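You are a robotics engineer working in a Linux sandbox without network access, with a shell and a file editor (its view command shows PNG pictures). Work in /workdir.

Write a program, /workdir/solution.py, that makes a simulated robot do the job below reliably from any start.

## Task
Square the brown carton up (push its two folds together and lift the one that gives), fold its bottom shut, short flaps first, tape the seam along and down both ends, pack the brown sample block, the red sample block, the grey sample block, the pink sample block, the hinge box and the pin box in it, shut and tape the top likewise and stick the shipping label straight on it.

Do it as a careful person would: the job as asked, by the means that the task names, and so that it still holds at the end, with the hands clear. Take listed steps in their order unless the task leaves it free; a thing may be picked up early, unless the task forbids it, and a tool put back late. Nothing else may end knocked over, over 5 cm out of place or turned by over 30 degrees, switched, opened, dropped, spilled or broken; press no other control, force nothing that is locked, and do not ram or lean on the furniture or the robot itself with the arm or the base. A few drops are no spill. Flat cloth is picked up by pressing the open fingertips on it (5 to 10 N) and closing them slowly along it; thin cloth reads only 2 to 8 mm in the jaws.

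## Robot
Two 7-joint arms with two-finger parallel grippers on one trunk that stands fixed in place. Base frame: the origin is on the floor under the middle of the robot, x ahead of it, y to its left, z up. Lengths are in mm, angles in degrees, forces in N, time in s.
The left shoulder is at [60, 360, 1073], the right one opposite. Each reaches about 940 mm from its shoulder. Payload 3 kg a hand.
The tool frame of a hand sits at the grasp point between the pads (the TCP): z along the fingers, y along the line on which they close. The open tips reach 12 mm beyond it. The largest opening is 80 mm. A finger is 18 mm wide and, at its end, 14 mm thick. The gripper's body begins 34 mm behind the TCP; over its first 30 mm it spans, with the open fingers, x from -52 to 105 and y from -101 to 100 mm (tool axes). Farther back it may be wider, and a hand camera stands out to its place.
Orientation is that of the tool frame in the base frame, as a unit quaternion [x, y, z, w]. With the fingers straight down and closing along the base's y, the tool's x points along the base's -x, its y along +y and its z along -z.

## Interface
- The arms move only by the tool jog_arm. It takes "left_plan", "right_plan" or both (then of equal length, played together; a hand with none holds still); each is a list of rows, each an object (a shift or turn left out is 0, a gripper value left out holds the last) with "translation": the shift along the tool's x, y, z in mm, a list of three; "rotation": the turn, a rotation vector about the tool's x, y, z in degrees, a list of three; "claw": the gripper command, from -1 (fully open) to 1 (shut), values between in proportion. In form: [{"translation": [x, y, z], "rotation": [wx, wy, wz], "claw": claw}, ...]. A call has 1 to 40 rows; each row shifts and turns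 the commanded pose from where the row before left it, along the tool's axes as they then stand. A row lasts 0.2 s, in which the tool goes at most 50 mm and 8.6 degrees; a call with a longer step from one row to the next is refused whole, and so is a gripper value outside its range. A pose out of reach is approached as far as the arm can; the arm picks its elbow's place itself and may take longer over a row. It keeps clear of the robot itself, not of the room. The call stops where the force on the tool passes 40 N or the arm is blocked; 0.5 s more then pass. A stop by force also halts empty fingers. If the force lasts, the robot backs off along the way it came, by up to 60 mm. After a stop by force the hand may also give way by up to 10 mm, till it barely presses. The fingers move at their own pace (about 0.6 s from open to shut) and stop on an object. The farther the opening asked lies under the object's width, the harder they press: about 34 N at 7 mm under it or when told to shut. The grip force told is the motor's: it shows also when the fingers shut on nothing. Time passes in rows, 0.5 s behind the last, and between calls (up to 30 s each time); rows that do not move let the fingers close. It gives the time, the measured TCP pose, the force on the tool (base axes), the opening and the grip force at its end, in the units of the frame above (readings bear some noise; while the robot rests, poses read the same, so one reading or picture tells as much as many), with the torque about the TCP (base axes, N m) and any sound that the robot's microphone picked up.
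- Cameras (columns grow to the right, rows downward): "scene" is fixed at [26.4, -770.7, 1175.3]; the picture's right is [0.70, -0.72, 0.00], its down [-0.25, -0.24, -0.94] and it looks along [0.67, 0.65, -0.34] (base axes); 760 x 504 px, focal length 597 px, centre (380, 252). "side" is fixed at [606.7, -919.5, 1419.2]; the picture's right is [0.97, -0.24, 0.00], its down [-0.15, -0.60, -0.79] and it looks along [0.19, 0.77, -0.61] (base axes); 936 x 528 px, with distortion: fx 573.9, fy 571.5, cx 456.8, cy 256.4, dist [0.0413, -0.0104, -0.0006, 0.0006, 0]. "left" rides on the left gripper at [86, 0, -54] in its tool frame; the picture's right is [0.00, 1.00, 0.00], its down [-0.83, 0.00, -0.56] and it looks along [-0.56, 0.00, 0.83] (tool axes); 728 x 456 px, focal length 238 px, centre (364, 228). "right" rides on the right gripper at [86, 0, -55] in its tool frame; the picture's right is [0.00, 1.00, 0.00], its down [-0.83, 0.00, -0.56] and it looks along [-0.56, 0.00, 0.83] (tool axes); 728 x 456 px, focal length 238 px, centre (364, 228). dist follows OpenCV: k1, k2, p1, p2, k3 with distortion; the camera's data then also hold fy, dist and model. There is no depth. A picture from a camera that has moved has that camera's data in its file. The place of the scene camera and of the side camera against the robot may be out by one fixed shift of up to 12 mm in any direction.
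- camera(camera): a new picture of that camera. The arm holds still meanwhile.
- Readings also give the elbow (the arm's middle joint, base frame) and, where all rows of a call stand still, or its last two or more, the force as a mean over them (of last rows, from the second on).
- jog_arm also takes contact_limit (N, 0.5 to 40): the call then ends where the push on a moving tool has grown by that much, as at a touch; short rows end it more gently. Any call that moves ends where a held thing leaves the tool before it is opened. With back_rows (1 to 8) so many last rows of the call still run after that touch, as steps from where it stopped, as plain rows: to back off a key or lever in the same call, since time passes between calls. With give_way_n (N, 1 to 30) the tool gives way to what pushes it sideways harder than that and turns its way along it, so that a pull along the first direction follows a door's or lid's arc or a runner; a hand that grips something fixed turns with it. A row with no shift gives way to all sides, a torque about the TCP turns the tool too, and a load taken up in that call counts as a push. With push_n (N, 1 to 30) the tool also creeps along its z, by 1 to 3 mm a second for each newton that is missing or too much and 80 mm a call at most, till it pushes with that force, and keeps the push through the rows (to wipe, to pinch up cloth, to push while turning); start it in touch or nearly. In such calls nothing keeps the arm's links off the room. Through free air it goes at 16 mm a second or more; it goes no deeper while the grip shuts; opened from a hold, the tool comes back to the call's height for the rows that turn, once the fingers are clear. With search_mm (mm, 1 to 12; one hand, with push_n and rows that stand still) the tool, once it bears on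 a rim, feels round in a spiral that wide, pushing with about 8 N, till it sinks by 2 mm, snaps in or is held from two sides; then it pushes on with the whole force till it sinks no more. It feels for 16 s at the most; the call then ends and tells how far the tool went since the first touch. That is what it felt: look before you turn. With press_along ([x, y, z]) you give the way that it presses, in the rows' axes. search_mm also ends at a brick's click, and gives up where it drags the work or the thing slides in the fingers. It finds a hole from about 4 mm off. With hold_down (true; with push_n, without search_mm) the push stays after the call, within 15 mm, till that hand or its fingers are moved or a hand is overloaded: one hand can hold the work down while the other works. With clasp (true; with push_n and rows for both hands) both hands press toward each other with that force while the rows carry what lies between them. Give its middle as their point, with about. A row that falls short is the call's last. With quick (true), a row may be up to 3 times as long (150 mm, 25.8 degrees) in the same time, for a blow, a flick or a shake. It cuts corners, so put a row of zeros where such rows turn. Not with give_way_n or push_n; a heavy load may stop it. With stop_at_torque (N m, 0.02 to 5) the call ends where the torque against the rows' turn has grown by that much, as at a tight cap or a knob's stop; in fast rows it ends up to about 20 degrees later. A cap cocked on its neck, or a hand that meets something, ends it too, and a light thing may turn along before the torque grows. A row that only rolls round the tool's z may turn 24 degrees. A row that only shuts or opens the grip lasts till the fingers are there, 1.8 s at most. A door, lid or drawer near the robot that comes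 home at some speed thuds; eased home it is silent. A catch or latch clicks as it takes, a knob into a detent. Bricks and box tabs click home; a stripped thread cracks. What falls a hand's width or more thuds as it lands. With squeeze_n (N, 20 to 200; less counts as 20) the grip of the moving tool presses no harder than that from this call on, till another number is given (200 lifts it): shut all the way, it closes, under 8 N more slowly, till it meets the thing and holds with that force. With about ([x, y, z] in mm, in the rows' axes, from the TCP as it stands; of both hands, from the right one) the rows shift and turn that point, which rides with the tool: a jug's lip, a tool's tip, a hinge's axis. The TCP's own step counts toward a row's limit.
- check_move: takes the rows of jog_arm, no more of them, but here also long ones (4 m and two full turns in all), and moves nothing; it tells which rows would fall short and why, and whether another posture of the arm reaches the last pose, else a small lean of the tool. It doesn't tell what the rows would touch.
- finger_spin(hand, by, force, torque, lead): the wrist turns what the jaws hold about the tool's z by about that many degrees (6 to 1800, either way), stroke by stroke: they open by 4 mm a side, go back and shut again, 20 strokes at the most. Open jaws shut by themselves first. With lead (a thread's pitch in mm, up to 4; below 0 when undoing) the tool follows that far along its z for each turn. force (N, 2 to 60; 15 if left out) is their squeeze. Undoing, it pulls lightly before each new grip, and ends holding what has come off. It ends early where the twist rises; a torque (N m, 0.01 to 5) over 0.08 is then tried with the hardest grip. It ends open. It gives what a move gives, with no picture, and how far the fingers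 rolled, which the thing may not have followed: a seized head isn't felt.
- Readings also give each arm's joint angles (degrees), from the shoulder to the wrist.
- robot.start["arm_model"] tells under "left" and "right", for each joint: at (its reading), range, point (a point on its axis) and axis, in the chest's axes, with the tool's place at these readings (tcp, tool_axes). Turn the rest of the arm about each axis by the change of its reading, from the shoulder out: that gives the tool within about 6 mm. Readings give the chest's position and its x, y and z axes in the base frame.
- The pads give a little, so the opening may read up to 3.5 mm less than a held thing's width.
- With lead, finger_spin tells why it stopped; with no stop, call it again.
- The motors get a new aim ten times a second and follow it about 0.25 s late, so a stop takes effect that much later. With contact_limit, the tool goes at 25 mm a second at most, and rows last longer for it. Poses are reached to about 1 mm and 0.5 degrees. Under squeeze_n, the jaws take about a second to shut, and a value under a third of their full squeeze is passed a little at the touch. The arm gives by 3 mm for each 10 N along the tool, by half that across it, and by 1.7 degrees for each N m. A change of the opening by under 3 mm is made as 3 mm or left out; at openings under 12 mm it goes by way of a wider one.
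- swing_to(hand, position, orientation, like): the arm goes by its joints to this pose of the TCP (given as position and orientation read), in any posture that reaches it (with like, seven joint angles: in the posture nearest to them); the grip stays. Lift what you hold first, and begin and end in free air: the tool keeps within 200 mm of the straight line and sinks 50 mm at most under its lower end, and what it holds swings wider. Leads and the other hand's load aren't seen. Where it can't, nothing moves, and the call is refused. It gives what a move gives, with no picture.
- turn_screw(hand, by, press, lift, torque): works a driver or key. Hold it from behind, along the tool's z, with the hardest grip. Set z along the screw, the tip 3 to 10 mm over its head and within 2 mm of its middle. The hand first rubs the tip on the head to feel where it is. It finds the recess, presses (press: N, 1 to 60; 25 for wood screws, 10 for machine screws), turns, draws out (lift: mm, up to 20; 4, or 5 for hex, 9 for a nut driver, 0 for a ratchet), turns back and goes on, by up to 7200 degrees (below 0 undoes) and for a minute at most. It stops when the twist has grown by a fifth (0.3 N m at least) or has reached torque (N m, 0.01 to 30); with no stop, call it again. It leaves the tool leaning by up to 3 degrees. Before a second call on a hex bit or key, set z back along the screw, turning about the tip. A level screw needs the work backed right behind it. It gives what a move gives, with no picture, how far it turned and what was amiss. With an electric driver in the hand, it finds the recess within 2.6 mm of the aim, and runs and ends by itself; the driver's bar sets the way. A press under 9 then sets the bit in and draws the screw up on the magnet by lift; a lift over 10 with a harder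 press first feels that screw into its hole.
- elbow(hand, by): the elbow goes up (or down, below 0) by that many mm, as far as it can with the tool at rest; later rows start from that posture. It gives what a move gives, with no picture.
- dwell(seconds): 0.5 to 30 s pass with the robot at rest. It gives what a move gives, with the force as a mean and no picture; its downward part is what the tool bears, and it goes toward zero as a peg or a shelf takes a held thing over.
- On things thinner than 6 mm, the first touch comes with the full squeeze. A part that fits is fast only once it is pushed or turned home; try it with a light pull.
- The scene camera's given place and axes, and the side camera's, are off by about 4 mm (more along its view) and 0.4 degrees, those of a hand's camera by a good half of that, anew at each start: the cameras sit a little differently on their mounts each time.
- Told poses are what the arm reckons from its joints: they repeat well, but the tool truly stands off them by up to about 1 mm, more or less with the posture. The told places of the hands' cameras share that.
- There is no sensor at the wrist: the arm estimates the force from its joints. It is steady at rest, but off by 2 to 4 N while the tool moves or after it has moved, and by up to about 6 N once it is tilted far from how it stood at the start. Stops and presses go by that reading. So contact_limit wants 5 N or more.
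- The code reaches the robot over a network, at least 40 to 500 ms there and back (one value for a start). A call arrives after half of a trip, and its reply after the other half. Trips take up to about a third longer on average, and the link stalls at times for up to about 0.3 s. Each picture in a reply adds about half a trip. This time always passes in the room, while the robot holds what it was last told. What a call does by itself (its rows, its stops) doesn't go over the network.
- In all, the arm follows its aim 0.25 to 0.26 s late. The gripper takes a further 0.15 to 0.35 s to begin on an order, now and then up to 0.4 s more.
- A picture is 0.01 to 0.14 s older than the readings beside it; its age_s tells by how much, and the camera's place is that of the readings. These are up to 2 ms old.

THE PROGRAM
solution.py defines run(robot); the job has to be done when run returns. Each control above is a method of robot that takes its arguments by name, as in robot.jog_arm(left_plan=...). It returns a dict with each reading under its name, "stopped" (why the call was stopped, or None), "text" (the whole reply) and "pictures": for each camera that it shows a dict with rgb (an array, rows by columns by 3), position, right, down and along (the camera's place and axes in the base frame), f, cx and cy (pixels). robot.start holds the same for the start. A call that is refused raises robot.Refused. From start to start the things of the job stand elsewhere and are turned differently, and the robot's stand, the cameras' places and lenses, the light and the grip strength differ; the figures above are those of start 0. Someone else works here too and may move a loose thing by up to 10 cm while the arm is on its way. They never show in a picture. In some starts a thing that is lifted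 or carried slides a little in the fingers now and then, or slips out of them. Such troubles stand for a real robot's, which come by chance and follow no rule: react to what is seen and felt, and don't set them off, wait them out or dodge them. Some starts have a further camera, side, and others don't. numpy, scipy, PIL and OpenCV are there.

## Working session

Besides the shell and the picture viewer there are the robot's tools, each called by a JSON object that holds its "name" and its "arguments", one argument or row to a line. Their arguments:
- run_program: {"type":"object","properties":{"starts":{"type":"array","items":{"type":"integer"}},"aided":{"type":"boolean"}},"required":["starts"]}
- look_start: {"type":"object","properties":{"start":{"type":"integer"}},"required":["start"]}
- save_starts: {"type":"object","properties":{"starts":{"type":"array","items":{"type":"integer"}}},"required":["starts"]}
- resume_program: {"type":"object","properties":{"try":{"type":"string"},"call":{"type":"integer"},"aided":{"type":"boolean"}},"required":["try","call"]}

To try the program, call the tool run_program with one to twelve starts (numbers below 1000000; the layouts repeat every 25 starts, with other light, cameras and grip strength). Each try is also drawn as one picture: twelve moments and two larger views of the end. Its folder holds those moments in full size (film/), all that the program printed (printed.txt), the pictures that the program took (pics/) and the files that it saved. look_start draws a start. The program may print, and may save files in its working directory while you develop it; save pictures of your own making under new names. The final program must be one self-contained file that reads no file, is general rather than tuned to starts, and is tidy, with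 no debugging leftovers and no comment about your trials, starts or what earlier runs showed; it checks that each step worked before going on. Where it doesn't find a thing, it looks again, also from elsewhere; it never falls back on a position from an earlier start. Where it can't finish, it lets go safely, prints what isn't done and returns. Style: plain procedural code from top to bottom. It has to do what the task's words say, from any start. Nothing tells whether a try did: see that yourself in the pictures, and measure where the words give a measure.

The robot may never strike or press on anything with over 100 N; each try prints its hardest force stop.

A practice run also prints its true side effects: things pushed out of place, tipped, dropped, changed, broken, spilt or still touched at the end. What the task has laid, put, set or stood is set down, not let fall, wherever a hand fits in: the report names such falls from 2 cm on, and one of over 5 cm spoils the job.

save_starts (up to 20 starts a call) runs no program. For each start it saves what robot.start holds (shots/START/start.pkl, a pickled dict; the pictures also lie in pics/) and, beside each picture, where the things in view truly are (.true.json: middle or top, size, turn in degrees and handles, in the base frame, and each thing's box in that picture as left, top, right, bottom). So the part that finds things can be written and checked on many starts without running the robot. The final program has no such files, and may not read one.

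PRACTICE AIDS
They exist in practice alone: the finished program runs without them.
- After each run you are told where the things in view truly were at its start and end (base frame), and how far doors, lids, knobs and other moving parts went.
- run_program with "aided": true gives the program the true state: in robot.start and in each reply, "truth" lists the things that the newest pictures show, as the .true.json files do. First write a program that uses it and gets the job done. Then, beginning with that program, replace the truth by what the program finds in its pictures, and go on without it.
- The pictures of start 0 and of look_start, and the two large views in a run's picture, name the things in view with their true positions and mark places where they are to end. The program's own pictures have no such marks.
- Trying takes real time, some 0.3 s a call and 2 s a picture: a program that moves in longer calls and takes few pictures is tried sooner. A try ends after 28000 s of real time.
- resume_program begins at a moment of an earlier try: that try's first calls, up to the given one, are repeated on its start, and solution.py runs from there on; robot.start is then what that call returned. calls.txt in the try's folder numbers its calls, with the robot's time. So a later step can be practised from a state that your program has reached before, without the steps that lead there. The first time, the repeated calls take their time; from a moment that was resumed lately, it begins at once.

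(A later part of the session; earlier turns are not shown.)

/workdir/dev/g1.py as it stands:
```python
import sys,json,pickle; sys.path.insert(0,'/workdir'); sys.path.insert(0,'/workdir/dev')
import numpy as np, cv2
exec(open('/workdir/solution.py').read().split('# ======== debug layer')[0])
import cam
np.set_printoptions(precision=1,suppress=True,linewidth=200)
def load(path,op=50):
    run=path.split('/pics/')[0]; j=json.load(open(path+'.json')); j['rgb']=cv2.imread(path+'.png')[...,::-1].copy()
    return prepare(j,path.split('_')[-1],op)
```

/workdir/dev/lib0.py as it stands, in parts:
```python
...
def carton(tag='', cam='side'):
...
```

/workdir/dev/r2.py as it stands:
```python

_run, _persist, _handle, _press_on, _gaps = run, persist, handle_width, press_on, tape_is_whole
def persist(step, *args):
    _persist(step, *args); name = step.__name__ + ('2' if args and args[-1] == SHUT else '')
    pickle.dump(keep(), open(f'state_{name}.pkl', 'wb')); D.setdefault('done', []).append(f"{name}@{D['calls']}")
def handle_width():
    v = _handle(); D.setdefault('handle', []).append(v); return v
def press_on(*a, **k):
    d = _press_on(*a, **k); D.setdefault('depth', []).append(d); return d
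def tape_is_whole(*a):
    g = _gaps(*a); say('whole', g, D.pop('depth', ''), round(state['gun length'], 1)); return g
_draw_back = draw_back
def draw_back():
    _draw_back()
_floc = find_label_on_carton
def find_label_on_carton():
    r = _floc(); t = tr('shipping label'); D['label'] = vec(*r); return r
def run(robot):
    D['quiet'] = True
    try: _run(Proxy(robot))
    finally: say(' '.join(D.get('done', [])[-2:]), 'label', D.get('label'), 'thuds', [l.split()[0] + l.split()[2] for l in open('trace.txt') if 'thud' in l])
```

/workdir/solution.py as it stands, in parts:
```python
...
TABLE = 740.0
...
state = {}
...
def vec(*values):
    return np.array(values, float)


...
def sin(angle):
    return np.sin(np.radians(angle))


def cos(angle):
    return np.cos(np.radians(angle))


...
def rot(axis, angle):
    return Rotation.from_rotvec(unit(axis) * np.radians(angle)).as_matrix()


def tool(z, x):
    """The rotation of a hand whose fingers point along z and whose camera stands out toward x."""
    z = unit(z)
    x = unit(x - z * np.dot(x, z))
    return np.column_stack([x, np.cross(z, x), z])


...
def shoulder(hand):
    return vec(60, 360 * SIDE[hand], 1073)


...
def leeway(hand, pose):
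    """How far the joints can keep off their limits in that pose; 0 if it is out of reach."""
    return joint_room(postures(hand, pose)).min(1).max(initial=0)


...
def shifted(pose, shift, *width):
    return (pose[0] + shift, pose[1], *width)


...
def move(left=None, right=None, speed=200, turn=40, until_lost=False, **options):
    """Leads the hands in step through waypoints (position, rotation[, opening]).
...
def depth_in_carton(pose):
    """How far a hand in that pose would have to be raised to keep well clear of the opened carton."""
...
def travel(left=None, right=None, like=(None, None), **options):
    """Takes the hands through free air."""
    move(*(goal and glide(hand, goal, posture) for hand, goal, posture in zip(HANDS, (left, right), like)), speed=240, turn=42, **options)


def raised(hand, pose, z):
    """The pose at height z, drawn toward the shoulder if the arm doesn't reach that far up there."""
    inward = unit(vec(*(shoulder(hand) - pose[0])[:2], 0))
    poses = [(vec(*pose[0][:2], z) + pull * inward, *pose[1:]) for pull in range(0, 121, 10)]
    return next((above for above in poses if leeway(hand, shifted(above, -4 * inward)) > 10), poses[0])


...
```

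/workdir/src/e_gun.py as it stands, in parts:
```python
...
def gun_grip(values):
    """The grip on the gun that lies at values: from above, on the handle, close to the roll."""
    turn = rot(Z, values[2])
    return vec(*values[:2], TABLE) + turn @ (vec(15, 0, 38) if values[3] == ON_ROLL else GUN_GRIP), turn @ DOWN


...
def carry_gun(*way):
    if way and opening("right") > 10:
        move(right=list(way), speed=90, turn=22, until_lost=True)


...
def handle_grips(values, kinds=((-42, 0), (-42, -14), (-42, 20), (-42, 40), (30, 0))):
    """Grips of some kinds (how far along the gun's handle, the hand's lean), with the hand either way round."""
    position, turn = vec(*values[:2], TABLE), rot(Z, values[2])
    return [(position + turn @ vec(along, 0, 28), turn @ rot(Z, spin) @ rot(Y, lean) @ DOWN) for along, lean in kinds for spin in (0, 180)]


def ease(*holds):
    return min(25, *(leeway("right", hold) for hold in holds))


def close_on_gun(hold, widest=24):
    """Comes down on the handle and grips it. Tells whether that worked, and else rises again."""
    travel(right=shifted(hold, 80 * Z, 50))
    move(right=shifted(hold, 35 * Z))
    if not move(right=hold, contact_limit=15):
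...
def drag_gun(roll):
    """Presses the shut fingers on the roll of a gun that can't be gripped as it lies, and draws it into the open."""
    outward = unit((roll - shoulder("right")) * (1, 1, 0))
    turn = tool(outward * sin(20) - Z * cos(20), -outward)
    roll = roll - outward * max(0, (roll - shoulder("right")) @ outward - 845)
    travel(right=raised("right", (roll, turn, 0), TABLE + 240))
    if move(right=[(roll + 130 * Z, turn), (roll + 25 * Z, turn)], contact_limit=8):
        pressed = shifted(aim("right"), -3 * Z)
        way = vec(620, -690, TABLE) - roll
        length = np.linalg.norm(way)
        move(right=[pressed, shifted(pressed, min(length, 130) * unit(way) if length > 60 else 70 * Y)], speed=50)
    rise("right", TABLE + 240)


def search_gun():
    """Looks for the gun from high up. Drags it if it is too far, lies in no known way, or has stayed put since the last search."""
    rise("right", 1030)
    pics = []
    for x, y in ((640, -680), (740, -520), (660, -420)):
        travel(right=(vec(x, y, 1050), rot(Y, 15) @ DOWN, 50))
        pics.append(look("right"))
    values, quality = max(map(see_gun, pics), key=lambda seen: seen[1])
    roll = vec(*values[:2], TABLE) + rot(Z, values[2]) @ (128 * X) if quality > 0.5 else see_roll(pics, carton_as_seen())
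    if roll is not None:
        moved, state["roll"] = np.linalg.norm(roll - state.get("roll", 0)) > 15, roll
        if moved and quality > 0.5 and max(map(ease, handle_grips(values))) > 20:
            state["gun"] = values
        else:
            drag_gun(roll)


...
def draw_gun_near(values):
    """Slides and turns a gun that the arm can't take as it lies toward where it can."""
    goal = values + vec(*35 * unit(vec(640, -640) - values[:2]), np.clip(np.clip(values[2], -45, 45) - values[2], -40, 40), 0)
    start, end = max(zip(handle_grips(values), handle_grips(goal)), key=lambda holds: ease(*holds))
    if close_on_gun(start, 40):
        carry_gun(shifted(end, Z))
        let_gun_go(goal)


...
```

View /workdir/runs/110_start201/film.png

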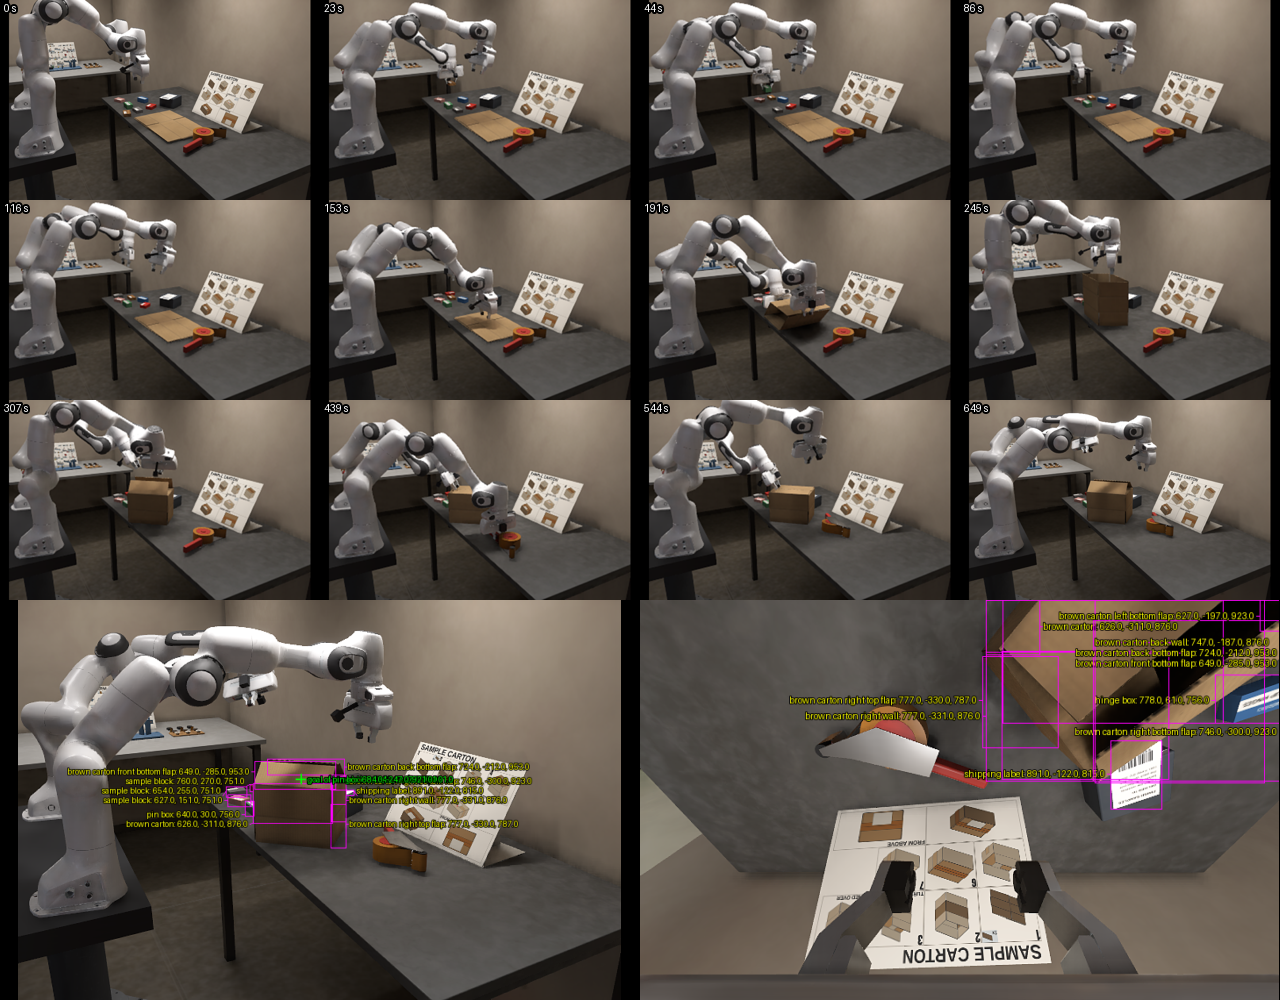

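```bash
cd /workdir && python - <<'EOF'
s=open('src/e_gun.py').read()
s=s.replace('''def ease(*holds):
    return min(25, *(leeway("right", hold) for hold in holds))
''','''def ease(*holds):
    """How easily the right hand takes these poses: over 20 is good, under 12 is out of reach or too near the carton."""
    return min(25, *(leeway("right", hold) - depth_in_carton(hold) for hold in holds))


def gun_roll(values):
    return vec(*values[:2], TABLE) + rot(Z, values[2]) @ (128 * X)
''')
s=s.replace('''    turn = tool(outward * sin(20) - Z * cos(20), -outward)
    roll = roll - outward * max(0, (roll - shoulder("right")) @ outward - 845)
''','''    roll = roll - outward * max(0, (roll - shoulder("right")) @ outward - 845)
    turns = [tool(outward * sin(20) - Z * cos(20), rot(Z, spin) @ -outward) for spin in (0, 45, -45, 90, -90, 135)]
    turn = max(turns, key=lambda turn: ease((roll + 50 * Z, turn)))
    state["gun"] = None
''')
s=s.replace("    travel(right=raised(\"right\", (roll, turn, 0), TABLE + 240))\n    if move(right=[(roll + 130 * Z, turn), (roll + 25 * Z, turn)], contact_limit=8):",
            "    travel(right=raised(\"right\", (roll, turn, 0), TABLE + 240))\n    if move(right=[(roll + 130 * Z, turn), (roll + 25 * Z, turn)], contact_limit=8):")
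s=s.replace("roll = vec(*values[:2], TABLE) + rot(Z, values[2]) @ (128 * X) if quality > 0.5 else","roll = gun_roll(values) if quality > 0.5 else")
s=s.replace('''    if close_on_gun(start, 40):
        carry_gun(shifted(end, Z))''','''    if ease(start, end) < 12:
        drag_gun(gun_roll(values))
    elif close_on_gun(start, 40):
        carry_gun(shifted(end, Z))''')
open('src/e_gun.py','w').write(s)
EOF
bash dev/mk.sh dbg.py r2.py && bash dev/dry.sh 13 3 | tail -2; bash dev/mk.sh; cp solution.py tmp/final_v2.py; python -m pyflakes solution.py 2>/dev/null | head
python - <<'EOF'
import os; os.chdir('/workdir')
exec(open('dev/g1.py').read())
state.update(pickle.load(open('runs/105_start201/state_fold_long_flaps.pkl','rb')))
print(state['carton'], state['shape'])
for v in (vec(630,-760,0,0), state["gun's place"] if "gun's place" in state else state['gun'], vec(850,-421,-106,1), vec(609,-466,-90,0), vec(632,-687,0,0), vec(660,-540,15,0)):
    print(v, round(ease(gun_grip(v))), [round(ease(h)) for h in handle_grips(v)])
EOF
```

```text
built 2006
[404 794s] whole False [0, 0, 0, 0, 0] 175.0
The carton is packed, taped and labelled.
built 1917
[ 682.9 -267.4   49.8   88.4   42.1   37.5   90.2   90. ] ((42, 42, 90, 90), (0, 0, 0, 0), False)
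[ 630. -760.    0.    0.] 25 [25, 25, 25, 24, 25, 25, 25, 25, 25, 22]
[ 667.6 -738.    18.2    0. ] 25 [25, 24, 25, 14, 25, 25, 25, 25, 25, 14]
[ 850. -421. -106.    1.] 25 [-238, -238, -240, -200, -203, -242, -221, -247, -190, -188]
[ 609. -466.  -90.    0.] 25 [-162, -162, -190, -159, -158, -181, -151, -200, 25, 25]
[ 632. -687.    0.    0.] 25 [25, 25, 25, 25, 25, 25, 25, 25, 25, 25]
[ 660. -540.   15.    0.] -161 [25, 25, 25, 25, 25, 25, 25, 25, 25, 25]
```

{"name": "run_program", "arguments": {
  "starts": [300,301,302,303,304]
}}

```text
start 300: the program ran to its end; ended at 1016 s after 499 calls; force stops 0; side effects: none; picture: runs/111_start300/film.png
truly, at the start (base frame, mm): brown carton middle [735.0, -205.0, 742.0], turned -90.0 degrees; sample block middle [581.0, -36.0, 751.0], turned -87.0 degrees; brown carton inside top [690.0, -205.0, 828.0], turned -90.0 degrees; sample block middle [782.0, 197.0, 751.0], turned -50.0 degrees; sample block middle [752.0, 51.0, 751.0], turned 7.0 degrees; sample block middle [659.0, 73.0, 751.0], turned -170.0 degrees; hinge box middle [765.0, -37.0, 756.0], turned 124.0 degrees; pin box middle [587.0, 161.0, 756.0], turned -83.0 degrees; shipping label middle [865.0, 25.0, 815.0], turned -90.0 degrees; brown carton front bottom flap middle [641.0, -205.0, 742.0], turned to 0.0 degrees (shut 90.0, open 0.0); brown carton back bottom flap middle [641.0, -375.0, 752.0], turned to 0.0 degrees (shut 90.0, open 0.0); brown carton left bottom flap middle [645.0, -170.0, 749.0], turned to 0.0 degrees (shut 90.0, open 0.0); brown carton right bottom flap middle [645.0, -410.0, 745.0], turned to -0.0 degrees (shut 90.0, open 0.0); brown carton back wall middle [735.0, -375.0, 752.0], turned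 to 178.0 degrees (shut 90.0, open 0.0); brown carton left wall middle [735.0, -170.0, 749.0], turned to 2.0 degrees (shut 90.0, open 0.0); label feeder middle [891.0, 25.0, 777.0], turned -90.0 degrees
truly, at the end (base frame, mm): brown carton middle [696.0, -264.0, 792.0], turned -55.0 degrees; sample block middle [661.0, -291.0, 754.0], turned -144.0 degrees; brown carton inside top [625.0, -314.0, 748.0], turned -55.0 degrees; sample block middle [591.0, -342.0, 754.0], turned -144.0 degrees; sample block middle [663.0, -291.0, 776.0], turned 35.0 degrees; sample block middle [591.0, -342.0, 776.0], turned -145.0 degrees; hinge box middle [661.0, -292.0, 803.0], turned 35.0 degrees; pin box middle [592.0, -341.0, 803.0], turned 35.0 degrees; shipping label middle [593.0, -344.0, 845.0], turned -146.0 degrees; red tape gun middle [730.0, -628.0, 769.0], turned 10.0 degrees; brown carton left top flap middle [583.0, -252.0, 839.0], turned to 90.5 degrees (shut 90.0, open 0.0); brown carton right wall middle [697.0, -416.0, 792.0], turned to 87.8 degrees (shut 90.0, open 0.0); brown carton right top flap middle [671.0, -382.0, 838.0], turned to 91.0 degrees (shut 90.0, open 0.0); brown carton left wall middle [556.0, -217.0, 792.0], turned to 87.8 degrees (shut 90.0, open 0.0); brown carton front top flap middle [660.0, -289.0, 843.0], turned to 90.2 degrees (shut 90.0, open 0.0); brown carton right bottom flap middle [671.0, -382.0, 745.0], turned to 89.7 degrees (shut 90.0, open 0.0)
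truly, parts that move: brown carton front bottom flap turns from 90 (shut) to 0 (open) degrees: 0 at the start, 0 to 90.3 on the way, 90 at the end; brown carton back bottom flap turns from 90 (shut) to 0 (open) degrees: 0 at the start, -2.6 to 90.3 on the way, 90 at the end; brown carton left bottom flap turns from 90 (shut) to 0 (open) degrees: 0 at the start, -0.1 to 172 on the way, 89.7 at the end; brown carton right bottom flap turns from 90 (shut) to 0 (open) degrees: -0 at the start, -0.3 to 172 on the way, 89.7 at the end; brown carton back wall turns from 90 (shut) to 0 (open) degrees: 178 at the start, 85.1 to 178 on the way, 92.2 at the end; brown carton left wall turns from 90 (shut) to 0 (open) degrees: 2 at the start, 2 to 94.9 on the way, 87.8 at the end; brown carton right wall turns from 90 (shut) to 0 (open) degrees: 2 at the start, 2 to 94.9 on the way, 87.8 at the end; brown carton back top flap turns from 90 (shut) to 0 (open) degrees: 0 at the start, 0 to 90.3 on the way, 90.2 at the end
The carton is packed, taped and labelled.

start 301: the program ran to its end; ended at 1165 s after 537 calls; force stops 0; side effects: none; picture: runs/111_start301/film.png
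truly, at the start (base frame, mm): brown carton middle [727.0, -327.0, 742.0], turned -88.0 degrees; sample block middle [571.0, -135.0, 751.0], turned -106.0 degrees; brown carton inside top [682.0, -329.0, 828.0], turned -88.0 degrees; sample block middle [770.0, -91.0, 751.0], turned -147.0 degrees; sample block middle [658.0, -110.0, 751.0], turned -88.0 degrees; sample block middle [626.0, 151.0, 751.0], turned -64.0 degrees; hinge box middle [778.0, 61.0, 756.0], turned -68.0 degrees; pin box middle [634.0, -6.0, 756.0], turned -92.0 degrees; shipping label middle [891.0, -121.0, 815.0], turned -64.0 degrees; brown carton front bottom flap middle [633.0, -331.0, 742.0], turned to 0.0 degrees (shut 90.0, open 0.0); brown carton left bottom flap middle [635.0, -295.0, 749.0], turned to 0.0 degrees (shut 90.0, open 0.0); brown carton back bottom flap middle [639.0, -500.0, 752.0], turned to 0.0 degrees (shut 90.0, open 0.0); brown carton right bottom flap middle [644.0, -535.0, 745.0], turned to -0.0 degrees (shut 90.0, open 0.0); brown carton left wall middle [725.0, -292.0, 749.0], turned to 2.0 degrees (shut 90.0, open 0.0); brown carton back wall middle [733.0, -497.0, 752.0], turned to 178.0 degrees (shut 90.0, open 0.0); brown carton right wall middle [734.0, -532.0, 745.0], turned to 2.0 degrees (shut 90.0, open 0.0)
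truly, at the end (base frame, mm): brown carton middle [698.0, -268.0, 792.0], turned -55.0 degrees; sample block middle [662.0, -296.0, 754.0], turned -145.0 degrees; brown carton inside top [627.0, -319.0, 748.0], turned -55.0 degrees; sample block middle [592.0, -345.0, 755.0], turned 34.0 degrees; sample block middle [662.0, -296.0, 776.0], turned 34.0 degrees; sample block middle [592.0, -344.0, 777.0], turned -146.0 degrees; hinge box middle [663.0, -296.0, 803.0], turned 34.0 degrees; pin box middle [593.0, -344.0, 804.0], turned -145.0 degrees; shipping label middle [661.0, -294.0, 845.0], turned 35.0 degrees; red tape gun middle [760.0, -690.0, 769.0], turned 18.0 degrees; brown carton left top flap middle [585.0, -256.0, 838.0], turned to 91.5 degrees (shut 90.0, open 0.0); brown carton left wall middle [558.0, -222.0, 792.0], turned to 87.7 degrees (shut 90.0, open 0.0); brown carton front top flap middle [663.0, -293.0, 843.0], turned to 90.3 degrees (shut 90.0, open 0.0); brown carton back top flap middle [595.0, -349.0, 843.0], turned to 90.1 degrees (shut 90.0, open 0.0); brown carton right wall middle [699.0, -421.0, 792.0], turned to 87.7 degrees (shut 90.0, open 0.0); brown carton left bottom flap middle [585.0, -256.0, 745.0], turned to 89.7 degrees (shut 90.0, open 0.0)
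truly, parts that move: brown carton front bottom flap turns from 90 (shut) to 0 (open) degrees: 0 at the start, 0 to 90.3 on the way, 90 at the end; brown carton left bottom flap turns from 90 (shut) to 0 (open) degrees: 0 at the start, -0.2 to 171.4 on the way, 89.7 at the end; brown carton back bottom flap turns from 90 (shut) to 0 (open) degrees: 0 at the start, -2.8 to 90.3 on the way, 90 at the end; brown carton right bottom flap turns from 90 (shut) to 0 (open) degrees: -0 at the start, -0.4 to 172 on the way, 89.7 at the end; brown carton left wall turns from 90 (shut) to 0 (open) degrees: 2 at the start, 2 to 94.1 on the way, 87.7 at the end; brown carton back wall turns from 90 (shut) to 0 (open) degrees: 178 at the start, 85.9 to 178 on the way, 92.3 at the end; brown carton right wall turns from 90 (shut) to 0 (open) degrees: 2 at the start, 2 to 94.1 on the way, 87.7 at the end; brown carton right top flap turns from 90 (shut) to 0 (open) degrees: -0 at the start, -0.2 to 172 on the way, 91.2 at the end
The carton is packed, taped and labelled.

start 302: the program ran to its end; ended at 1132 s after 576 calls; force stops 1, the hardest at 40 N; side effects: none; picture: runs/111_start302/film.png
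truly, at the start (base frame, mm): brown carton middle [735.0, -205.0, 742.0], turned -90.0 degrees; sample block middle [592.0, 147.0, 751.0], turned 164.0 degrees; brown carton inside top [690.0, -205.0, 828.0], turned -90.0 degrees; sample block middle [670.0, -5.0, 751.0], turned -103.0 degrees; sample block middle [708.0, 196.0, 751.0], turned 53.0 degrees; sample block middle [654.0, 75.0, 751.0], turned 2.0 degrees; hinge box middle [773.0, 30.0, 756.0], turned -86.0 degrees; pin box middle [847.0, 160.0, 756.0], turned 83.0 degrees; shipping label middle [865.0, 25.0, 815.0], turned -90.0 degrees; brown carton back bottom flap middle [641.0, -375.0, 752.0], turned to 0.0 degrees (shut 90.0, open 0.0); brown carton front bottom flap middle [641.0, -205.0, 742.0], turned to 0.0 degrees (shut 90.0, open 0.0); brown carton left bottom flap middle [645.0, -170.0, 749.0], turned to 0.0 degrees (shut 90.0, open 0.0); brown carton right bottom flap middle [645.0, -410.0, 745.0], turned to -0.0 degrees (shut 90.0, open 0.0); brown carton back wall middle [735.0, -375.0, 752.0], turned to 178.0 degrees (shut 90.0, open 0.0); brown carton left wall middle [735.0, -170.0, 749.0], turned to 2.0 degrees (shut 90.0, open 0.0); brown carton right wall middle [735.0, -410.0, 745.0], turned to 2.0 degrees (shut 90.0, open 0.0)
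truly, at the end (base frame, mm): brown carton middle [696.0, -262.0, 792.0], turned -55.0 degrees; sample block middle [659.0, -290.0, 754.0], turned 34.0 degrees; brown carton inside top [625.0, -312.0, 748.0], turned -55.0 degrees; sample block middle [592.0, -338.0, 755.0], turned -146.0 degrees; sample block middle [661.0, -290.0, 776.0], turned 34.0 degrees; sample block middle [591.0, -337.0, 776.0], turned -145.0 degrees; hinge box middle [658.0, -291.0, 803.0], turned 35.0 degrees; pin box middle [592.0, -336.0, 803.0], turned 35.0 degrees; shipping label middle [594.0, -340.0, 845.0], turned -144.0 degrees; red tape gun middle [731.0, -627.0, 769.0], turned 11.0 degrees; brown carton left top flap middle [583.0, -250.0, 839.0], turned to 90.3 degrees (shut 90.0, open 0.0); brown carton right wall middle [697.0, -415.0, 792.0], turned to 87.8 degrees (shut 90.0, open 0.0); brown carton right top flap middle [671.0, -380.0, 839.0], turned to 90.6 degrees (shut 90.0, open 0.0); brown carton left wall middle [556.0, -215.0, 792.0], turned to 87.8 degrees (shut 90.0, open 0.0); brown carton front top flap middle [660.0, -287.0, 843.0], turned to 90.2 degrees (shut 90.0, open 0.0); brown carton right bottom flap middle [671.0, -380.0, 745.0], turned to 89.7 degrees (shut 90.0, open 0.0)
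truly, parts that move: brown carton back bottom flap turns from 90 (shut) to 0 (open) degrees: 0 at the start, -2.6 to 90.3 on the way, 90 at the end; brown carton front bottom flap turns from 90 (shut) to 0 (open) degrees: 0 at the start, 0 to 90.3 on the way, 90 at the end; brown carton left bottom flap turns from 90 (shut) to 0 (open) degrees: 0 at the start, -0.4 to 172 on the way, 89.7 at the end; brown carton right bottom flap turns from 90 (shut) to 0 (open) degrees: -0 at the start, -0.5 to 172 on the way, 89.7 at the end; brown carton back wall turns from 90 (shut) to 0 (open) degrees: 178 at the start, 85.4 to 178 on the way, 92.2 at the end; brown carton left wall turns from 90 (shut) to 0 (open) degrees: 2 at the start, 2 to 94.6 on the way, 87.8 at the end; brown carton right wall turns from 90 (shut) to 0 (open) degrees: 2 at the start, 2 to 94.6 on the way, 87.8 at the end; brown carton back top flap turns from 90 (shut) to 0 (open) degrees: 0 at the start, 0 to 90.3 on the way, 90.2 at the end
The carton is packed, taped and labelled.

start 303: the program ran to its end; ended at 1086 s after 508 calls; force stops 0; side effects: none; picture: runs/111_start303/film.png
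truly, at the start (base frame, mm): brown carton middle [646.0, -240.0, 742.0], turned -88.0 degrees; sample block middle [588.0, -49.0, 751.0], turned 135.0 degrees; brown carton inside top [601.0, -242.0, 828.0], turned -88.0 degrees; sample block middle [599.0, 65.0, 751.0], turned -178.0 degrees; sample block middle [676.0, -16.0, 751.0], turned -92.0 degrees; sample block middle [706.0, 227.0, 751.0], turned -18.0 degrees; hinge box middle [763.0, 37.0, 756.0], turned -73.0 degrees; pin box middle [858.0, 189.0, 756.0], turned -88.0 degrees; shipping label middle [855.0, 0.0, 815.0], turned -100.0 degrees; brown carton front bottom flap middle [552.0, -243.0, 742.0], turned to 0.0 degrees (shut 90.0, open 0.0); brown carton back bottom flap middle [557.0, -413.0, 752.0], turned to 0.0 degrees (shut 90.0, open 0.0); brown carton left bottom flap middle [555.0, -208.0, 749.0], turned to 0.0 degrees (shut 90.0, open 0.0); brown carton back wall middle [651.0, -410.0, 752.0], turned to 178.0 degrees (shut 90.0, open 0.0); brown carton left wall middle [645.0, -205.0, 749.0], turned to 2.0 degrees (shut 90.0, open 0.0); brown carton right bottom flap middle [562.0, -448.0, 745.0], turned to -0.0 degrees (shut 90.0, open 0.0); brown carton right wall middle [652.0, -446.0, 745.0], turned to 2.0 degrees (shut 90.0, open 0.0)
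truly, at the end (base frame, mm): brown carton middle [694.0, -265.0, 792.0], turned -55.0 degrees; brown carton inside top [623.0, -316.0, 748.0], turned -55.0 degrees; sample block middle [590.0, -341.0, 755.0], turned -145.0 degrees; sample block middle [661.0, -291.0, 776.0], turned -144.0 degrees; sample block middle [592.0, -340.0, 776.0], turned -145.0 degrees; hinge box middle [660.0, -292.0, 803.0], turned 35.0 degrees; pin box middle [591.0, -340.0, 803.0], turned -145.0 degrees; shipping label middle [591.0, -341.0, 845.0], turned -145.0 degrees; red tape gun middle [745.0, -626.0, 769.0], turned 1.0 degrees; brown carton right wall middle [696.0, -418.0, 792.0], turned to 87.8 degrees (shut 90.0, open 0.0); brown carton right top flap middle [670.0, -383.0, 838.0], turned to 91.3 degrees (shut 90.0, open 0.0); brown carton left top flap middle [581.0, -253.0, 838.0], turned to 91.6 degrees (shut 90.0, open 0.0); brown carton left wall middle [555.0, -219.0, 792.0], turned to 87.8 degrees (shut 90.0, open 0.0); brown carton front top flap middle [659.0, -290.0, 843.0], turned to 90.2 degrees (shut 90.0, open 0.0); brown carton right bottom flap middle [670.0, -383.0, 745.0], turned to 89.7 degrees (shut 90.0, open 0.0); brown carton back top flap middle [592.0, -346.0, 843.0], turned to 90.2 degrees (shut 90.0, open 0.0)
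truly, parts that move: brown carton front bottom flap turns from 90 (shut) to 0 (open) degrees: 0 at the start, 0 to 90.3 on the way, 90 at the end; brown carton back bottom flap turns from 90 (shut) to 0 (open) degrees: 0 at the start, -2.9 to 90.3 on the way, 90 at the end; brown carton left bottom flap turns from 90 (shut) to 0 (open) degrees: 0 at the start, -0.5 to 172 on the way, 89.7 at the end; brown carton back wall turns from 90 (shut) to 0 (open) degrees: 178 at the start, 83.8 to 178 on the way, 92.2 at the end; brown carton left wall turns from 90 (shut) to 0 (open) degrees: 2 at the start, 2 to 96.2 on the way, 87.8 at the end; brown carton right bottom flap turns from 90 (shut) to 0 (open) degrees: -0 at the start, -0.3 to 172 on the way, 89.7 at the end; brown carton right wall turns from 90 (shut) to 0 (open) degrees: 2 at the start, 2 to 96.2 on the way, 87.8 at the end; brown carton back top flap turns from 90 (shut) to 0 (open) degrees: 0 at the start, 0 to 90.3 on the way, 90.2 at the end
The carton is packed, taped and labelled.

start 304: the program ran to its end; ended at 1090 s after 529 calls; force stops 3, the hardest at 40 N; side effects: none; picture: runs/111_start304/film.png
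truly, at the start (base frame, mm): brown carton middle [735.0, -205.0, 742.0], turned -90.0 degrees; sample block middle [601.0, -5.0, 751.0], turned -87.0 degrees; brown carton inside top [690.0, -205.0, 828.0], turned -90.0 degrees; sample block middle [601.0, 100.0, 751.0], turned -92.0 degrees; sample block middle [681.0, -5.0, 751.0], turned -93.0 degrees; sample block middle [681.0, 100.0, 751.0], turned -88.0 degrees; hinge box middle [761.0, -5.0, 756.0], turned -88.0 degrees; pin box middle [730.0, 184.0, 756.0], turned 19.0 degrees; shipping label middle [865.0, 25.0, 815.0], turned -90.0 degrees; brown carton back bottom flap middle [641.0, -375.0, 752.0], turned to 0.0 degrees (shut 90.0, open 0.0); brown carton right bottom flap middle [645.0, -410.0, 745.0], turned to -0.0 degrees (shut 90.0, open 0.0); brown carton front bottom flap middle [641.0, -205.0, 742.0], turned to 0.0 degrees (shut 90.0, open 0.0); brown carton left bottom flap middle [645.0, -170.0, 749.0], turned to 0.0 degrees (shut 90.0, open 0.0); brown carton back wall middle [735.0, -375.0, 752.0], turned to 178.0 degrees (shut 90.0, open 0.0); brown carton right wall middle [735.0, -411.0, 745.0], turned to 2.0 degrees (shut 90.0, open 0.0); brown carton left wall middle [735.0, -170.0, 749.0], turned to 2.0 degrees (shut 90.0, open 0.0)
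truly, at the end (base frame, mm): brown carton middle [694.0, -262.0, 792.0], turned -53.0 degrees; sample block middle [661.0, -289.0, 754.0], turned 36.0 degrees; brown carton inside top [625.0, -314.0, 748.0], turned -53.0 degrees; sample block middle [661.0, -289.0, 776.0], turned 36.0 degrees; sample block middle [591.0, -342.0, 777.0], turned 36.0 degrees; hinge box middle [660.0, -290.0, 803.0], turned 37.0 degrees; pin box middle [591.0, -341.0, 804.0], turned -143.0 degrees; shipping label middle [594.0, -341.0, 845.0], turned -144.0 degrees; red tape gun middle [730.0, -628.0, 769.0], turned 10.0 degrees; brown carton left top flap middle [581.0, -252.0, 838.0], turned to 91.5 degrees (shut 90.0, open 0.0); brown carton right wall middle [700.0, -414.0, 792.0], turned to 87.7 degrees (shut 90.0, open 0.0); brown carton right top flap middle [673.0, -381.0, 838.0], turned to 91.1 degrees (shut 90.0, open 0.0); brown carton front top flap middle [660.0, -288.0, 843.0], turned to 90.2 degrees (shut 90.0, open 0.0); brown carton left wall middle [554.0, -219.0, 792.0], turned to 87.7 degrees (shut 90.0, open 0.0); brown carton right bottom flap middle [673.0, -381.0, 745.0], turned to 89.7 degrees (shut 90.0, open 0.0); brown carton back top flap middle [594.0, -345.0, 843.0], turned to 90.2 degrees (shut 90.0, open 0.0)
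truly, parts that move: brown carton back bottom flap turns from 90 (shut) to 0 (open) degrees: 0 at the start, -2.7 to 90.3 on the way, 90 at the end; brown carton right bottom flap turns from 90 (shut) to 0 (open) degrees: -0 at the start, -0.2 to 172 on the way, 89.7 at the end; brown carton front bottom flap turns from 90 (shut) to 0 (open) degrees: 0 at the start, 0 to 90.3 on the way, 90 at the end; brown carton left bottom flap turns from 90 (shut) to 0 (open) degrees: 0 at the start, -0.4 to 172 on the way, 89.7 at the end; brown carton back wall turns from 90 (shut) to 0 (open) degrees: 178 at the start, 85.5 to 178 on the way, 92.3 at the end; brown carton right wall turns from 90 (shut) to 0 (open) degrees: 2 at the start, 2 to 94.5 on the way, 87.7 at the end; brown carton left wall turns from 90 (shut) to 0 (open) degrees: 2 at the start, 2 to 94.5 on the way, 87.7 at the end; brown carton back top flap turns from 90 (shut) to 0 (open) degrees: 0 at the start, 0 to 90.3 on the way, 90.2 at the end
clear_carton_area: stopped in row 1 (left hand): the force on the tool passed its limit at 40 N (the readings are from after the stop); the commanded pose is now the measured one
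The carton is packed, taped and labelled.
```

```bash
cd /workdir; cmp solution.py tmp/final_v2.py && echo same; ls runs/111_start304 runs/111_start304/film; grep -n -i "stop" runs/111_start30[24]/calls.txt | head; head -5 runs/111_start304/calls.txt
```

```text
same
runs/111_start304:
calls.txt
film
film.png
pics
printed.txt
solution.py

runs/111_start304/film:
00_0s.png
01_41s.png
02_79s.png
03_131s.png
04_188s.png
05_258s.png
06_366s.png
07_510s.png
08_672s.png
09_829s.png
10_977s.png
11_1090s.png
1 2.3 s jog_arm
2 2.4 s camera
3 2.7 s camera
4 4.7 s jog_arm
5 4.8 s camera
```

View /workdir/runs/111_start304/film.png

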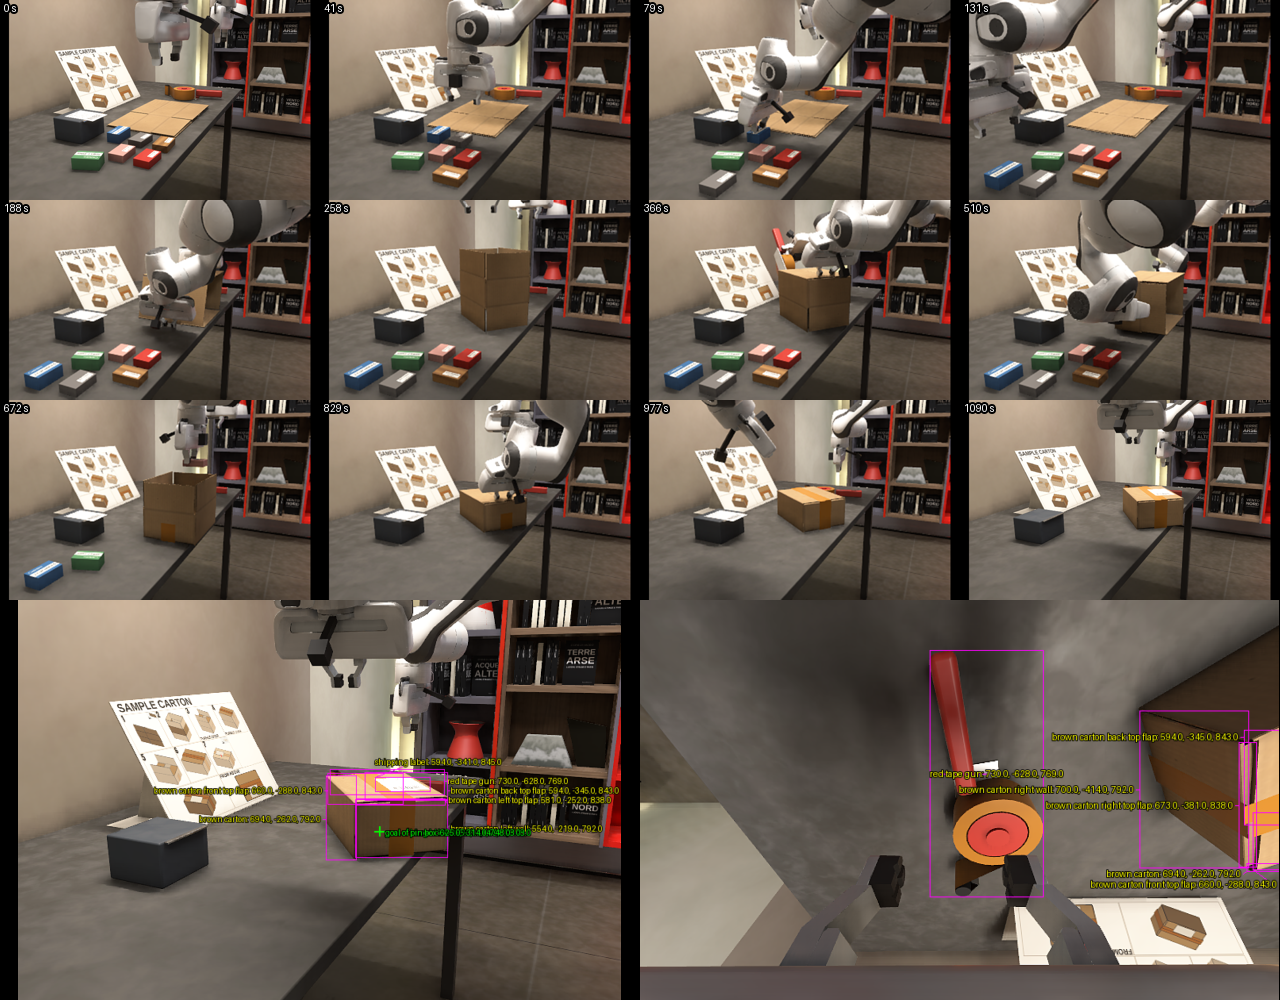

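```bash
cd /workdir && cat src/f_items.py src/k_pack.py
```

```text
# ---------------------------------------------------------------- handling the items

PACKING_PLACE = vec(608, -175, 0)
FLAT_BOUNDS, OPEN_BOUNDS = ((-136, -205, 0), (136, 205, 12)), ((-92, -127, 0), (92, 127, 192))

# A way to grip an item is the hand's turn against it, and how far off its middle the fingers are.
PACKING_WAYS = ((0, 15.5), (180, 15.5))
ALL_WAYS = ((0, 0), (180, 0), *PACKING_WAYS, (90, 0), (270, 0))


def stands(name):
    """Whether the item stands on a side or an end, as it may after a slip."""
    return state["sizes"][name] != ITEMS[name][1]


def item_points(name, place):
    return placed([lattice(*item_bounds(state["sizes"][name]))], *place)[0]


def obstacles(name, carton):
    """What stands round an item, each as (place, lower corner, upper corner)."""
    others = [(place, *item_bounds(state["sizes"][other])) for other, place in state["items"].items() if other != name]
    return others + [(state["label"], (-35, -62, 0), (87, 62, 77)), (state["label"], (-60, -41, 70), (0, 41, 77)), carton]


def clearance(points, boxes):
    gaps = []
    for place, low, high in boxes:
        local = (points - vec(*place[:2], TABLE)) @ rot(Z, place[2])
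        gaps.append(np.linalg.norm(np.maximum(np.maximum(low - local, local - high), 0), axis=1).min())
    return min(gaps)


def hand_room(pose, boxes):
    """How far the left hand keeps off the boxes in that pose and above it; 0 if the arm can't take it."""
    points = hand_points(*pose)
    room = clearance(np.vstack([points, points + 40 * Z]), boxes)
    fits = room > 3.5 and points[:, 2].min() > TABLE + 4 and all(reachable("left", shifted(pose, lift * Z)) for lift in (0, 110))
    return room if fits else 0


def gripped_width(name, way):
    return state["sizes"][name][0 if way[0] % 180 else 1]


def item_grip(name, place, way):
    """The left hand's open grip on the item at place."""
    axes = rot(Z, place[2] + way[0])
    position = vec(*place[:2], TABLE + 12 + 0.5 * state["sizes"][name][2]) - way[1] * axes[:, 0]
    return position, axes @ DOWN, min(gripped_width(name, way) + 14, 80)


def grip_room(name, place, boxes, ways):
    return max(hand_room(item_grip(name, place, way), boxes) for way in ways)


def best_grip(name, boxes, ways):
    """The way to grip the item that suits best, across it and in its middle if possible, or None if none has room."""
    rooms = {way: hand_room(item_grip(name, state["items"][name], way), boxes) for way in ways}
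    way = max(ways, key=lambda way: min(rooms[way], 15) * (0.01 if way[0] % 180 else 0.6 if way[1] else 1))
    return way if rooms[way] else None


def on_table(points):
    return points[:, 0].min() > TABLE_FRONT + 10 and points[:, 1].max() < state["table end"] - 10


def best_topple(name, place, boxes):
    """A pose with the fingertips on the edge of the standing item and a shift that tips it over flat, or None."""
    length, width, height = state["sizes"][name]
    for pitch in (0, 20, -14, 40):
        for heading in (place[2] + 90, place[2] - 90):
            fall = vec(cos(heading), sin(heading), 0)
            swept = placed([lattice((0, -length / 2, 0), (width / 2 + height + 10, length / 2, height))], *place[:2], heading)[0]
            for turn in (rot(Z, yaw) @ rot(Y, pitch) @ DOWN for yaw in (heading, heading + 180)):
                tip = min((turn @ vec(x, 0, 12) for x in (-9, 9)), key=lambda edge: edge @ (Z + 0.01 * fall))
                touch = vec(*place[:2], TABLE + height) + (width / 2 - 9) * fall - tip, turn, 16
                shift = 55 * fall - 9 * Z
                if on_table(swept) and clearance(swept, boxes) > 6 and all(hand_room(shifted(touch, k * shift, 16), boxes) for k in (0, 0.5, 1)):
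                    return touch, shift
    return None


def free_place(name, way, boxes, keep_off=None):
    """The nearest place out of the carton's way where the item can be put down and, if possible, be taken for packing."""
    here = state["items"][name][:2]
    spots = [vec(x, y) for x in range(580, 830, 15) for y in range(30, 420, 15) if np.linalg.norm(here - (x, y)) > 10]
    spots.sort(key=lambda spot: np.linalg.norm(spot - here) + 2 * max(np.linalg.norm(spot - shoulder("left")[:2]) - 720, 0))
    if keep_off is not None:
        spots = [spot for spot in spots if np.linalg.norm(spot - keep_off) > max(140, np.linalg.norm(here - keep_off) + 40)]
    later = boxes[:-1] + [(PACKING_PLACE, *OPEN_BOUNDS)]
    for margin, room in ((32, 8), (24, 6), (12, 3), (8, -1)):
        for place in (vec(*spot, yaw) for spot in spots for yaw in (90, 0, 270, 180)):
            points = item_points(name, place)
            if (on_table(points) and clearance(points, boxes) > margin and grip_room(name, place, boxes, [way]) > margin / 4
                    and (best_topple(name, place, later) if stands(name) else grip_room(name, place, later, PACKING_WAYS) > room)):
                return place
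    return None


def touches_on(name):
    """Poses in which both fingertips, or one of the open fingers, rest on the middle of the item."""
    top = vec(*state["items"][name][:2], TABLE + state["sizes"][name][2])
    for aside, width in ((0, 0 if stands(name) else 16), (46, 80), (-46, 80)):
        for pitch in (0, -14, 20, 40):
            for turn in (rot(Z, yaw) @ rot(Y, pitch) @ DOWN for yaw in range(0, 360, 20)):
                yield top + aside * turn[:, 1] + (12 * cos(pitch) + 9 * abs(sin(pitch))) * Z, turn, width


def best_drag(name, boxes):
    """A pose of the fingertips on the item and a shift that brings it where it can be gripped, or None."""
    place = state["items"][name]
    points = item_points(name, place)
    rooms = [(hand_room(touch, boxes), touch) for touch in touches_on(name)]
    touches = [touch for room, touch in sorted(rooms, key=lambda pair: -min(pair[0], 10)) if room][:24]
    least = min(5, clearance(points, boxes) - 1)
    for length in range(20, 215, 15) if touches else ():
        for shift in (length * vec(cos(heading), sin(heading), 0) for heading in range(0, 360, 15)):
            steps = np.linspace(0 * shift, shift, length // 15 + 2)
            if not on_table(points + shift) or clearance(np.vstack([points + step for step in steps]), boxes) <= max(least, 0):
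                continue
            if grip_room(name, place + shift, boxes, ALL_WAYS) > 8:
                for touch in touches:
                    if all(hand_room(shifted(touch, step, touch[2]), boxes) for step in steps[:0:-1]):
                        return touch, shift
    return None


def lies_at(seen, place, slack):
    return np.linalg.norm(seen[:2] - place[:2]) < slack and abs(wrap(seen[2] - place[2], 180)) < slack


def approach_item(name, pose, height):
    """Comes down over the item and looks. Tells whether it still lies there, and else finds all items anew."""
    place, size = state["items"][name], state["sizes"][name]
    for seen_from_afar in (False, True):
        travel(left=raised("left", (*pose[:2], 80), height))
        move(left=shifted(pose, 90 * Z))
        settle("left")
        seen, quality = see_item_near(look("left"), name, size, place)
        if quality > 0.5 and lies_at(seen, place, 10):
            state["items"][name] = vec(*seen[:2], place[2] + wrap(seen[2] - place[2], 180))
            return True
        if seen_from_afar:
            return True
        find_items()
        if not lies_at(state["items"][name], place, 4) or state["sizes"][name] != size:
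            return False
        state["items"][name] = place


def holds_item(name, way):
    return abs(opening("left") + 1 - gripped_width(name, way)) < 4


def set_item_down(hold, height, lowest=TABLE):
    """Sets the held item down by feel, at about the pose hold but not under lowest, lets go and rises to height."""
    move(left=shifted(hold, max(16, lowest + 8 - hold[0][2]) * Z), speed=120)
    settle("left")
    move(left=shifted(hold, max(-5, lowest - hold[0][2]) * Z), contact_limit=6, speed=20)
    grip("left", hold[2])
    state["left", "load"] = None
    move(left=shifted(aim("left"), 30 * Z), speed=80)
    rise("left", height)


def bring_item(name, way, goal, height):
    """Picks the item up and brings it over the pose goal, at height. Tells whether it is then in the hand."""
    if not approach_item(name, item_grip(name, state["items"][name], way), height):
        return False
    hold = item_grip(name, state["items"][name], way)
    move(left=[shifted(hold, 60 * Z, hold[2]), shifted(hold, 28 * Z)], speed=120)
    if not move(left=hold, contact_limit=7):
        grip("left", 0, squeeze_n=20)
        state["left", "load"] = hold
        move(left=shifted(hold, 15 * Z), speed=40)
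        if not holds_item(name, way):
            set_item_down(hold, height)
        rise("left", height)
        if holds_item(name, way) and state["left", "load"]:
            travel(left=raised("left", goal[:2], height))
            settle("left")
            if holds_item(name, way):
                return True
    state["left", "load"] = None
    find_items()
    return False


def carry_item(name, way, place, height):
    goal = item_grip(name, place, way)
    if bring_item(name, way, goal, height):
        set_item_down(goal, height)
        state["items"][name] = place


def drag_item(name, touch, shift, height):
    planned = state["items"][name]
    if approach_item(name, touch, height):
        touch = shifted(touch, vec(*(state["items"][name] - planned)[:2], 0), touch[2])
        grip("left", touch[2], squeeze_n=200)
        move(left=shifted(touch, 10 * Z), speed=100)
        move(left=shifted(touch, -6 * Z), contact_limit=6, speed=12)
        move(left=[shifted(aim("left"), -1.5 * Z), shifted(aim("left"), shift - 1.5 * Z)], contact_limit=25, speed=25)
        rise("left", height)
        find_items()


def make_room(name, carton, height):
    """Takes one step toward a good place for the item: lays it flat, carries it, drags it free, or moves a neighbour off."""
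    here = state["items"][name][:2]
    for other in sorted(state["items"], key=lambda other: np.linalg.norm(state["items"][other][:2] - here)):
        boxes = obstacles(other, carton)
        topple = stands(other) and best_topple(other, state["items"][other], boxes)
        if topple:
            return drag_item(other, *topple, height)
        way = best_grip(other, boxes, ALL_WAYS)
        place = way and free_place(other, way, boxes, None if other == name else here)
        if place is not None:
            return carry_item(other, way, place, height)
        drag = way is None and best_drag(other, boxes)
        if drag:
            return drag_item(other, *drag, height)
    raise Trouble(f"there is no room to get at the {name}")


def clear_carton_area():
    """Moves the items that lie where the carton is to be worked on."""
    for _ in range(20):
        in_the_way = [name for name, place in state["items"].items() if item_points(name, place)[:, 1].min() < -22 or stands(name)]
        if not in_the_way:
            return
        make_room(min(in_the_way, key=lambda name: state["items"][name][0]), (state["carton"], *FLAT_BOUNDS), 880)
    raise Trouble("the table could not be cleared for the carton")


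# ---------------------------------------------------------------- packing

WRIST_OVER_FLAPS = 777


def packing_grip(name):
    """The grip on the item where it belongs: in two piles in the carton's middle, which leaves the short flaps room to swing down."""
    names, values = list(ITEMS), state["carton"]
    k = names.index(name)
    yaw = values[2] + 180 * (k % 2)
    hold = item_grip(name, (*values[:2] + 42 * vec(cos(yaw), sin(yaw)), yaw), PACKING_WAYS[0])
    return shifted(hold, (4 + sum(ITEMS[under][1][2] for under in names[k % 2:k:2])) * Z, hold[2])


def bring_for_packing(name):
    carton = (state["carton"], *OPEN_BOUNDS)
    for _ in range(12):
        way = None if stands(name) else best_grip(name, obstacles(name, carton), PACKING_WAYS)
        if way is None:
            make_room(name, carton, OVER_FLAPS)
        elif bring_item(name, way, packing_grip(name), OVER_FLAPS):
            return
    raise Trouble(f"the {name} could not be picked up")


def watch_carton():
    """Where the right hand's camera sees the open carton."""
    pic, values = look("right"), state["carton"]
    return fit(lambda place: carton_shape([*place, *values[2:]], SHUT), values[:2], (20, 20), [(pic, colour_mask(pic, "brown"))], (16, 8, 4))[0]


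def pack_items():
    """The left hand packs, while the right hand's camera watches that the carton stays where it is."""
    if not carton_is_at(PACKING_PLACE, 7):
        carry_by_flaps(PACKING_PLACE, SHUT)
    values = state["carton"]
    travel(right=facing("right", vec(600, values[1] - 420, 1120), vec(*values[:2], 850)))
    find_items()
    before = watch_carton()
    for name in list(state["items"]):
        bring_for_packing(name)
        if np.linalg.norm(watch_carton() - before) > 6:
            raise Trouble("the carton has been moved")
        set_item_down(packing_grip(name), OVER_FLAPS, WRIST_OVER_FLAPS)
        del state["items"][name]
    find_carton(values, OPEN, SHUT)
```

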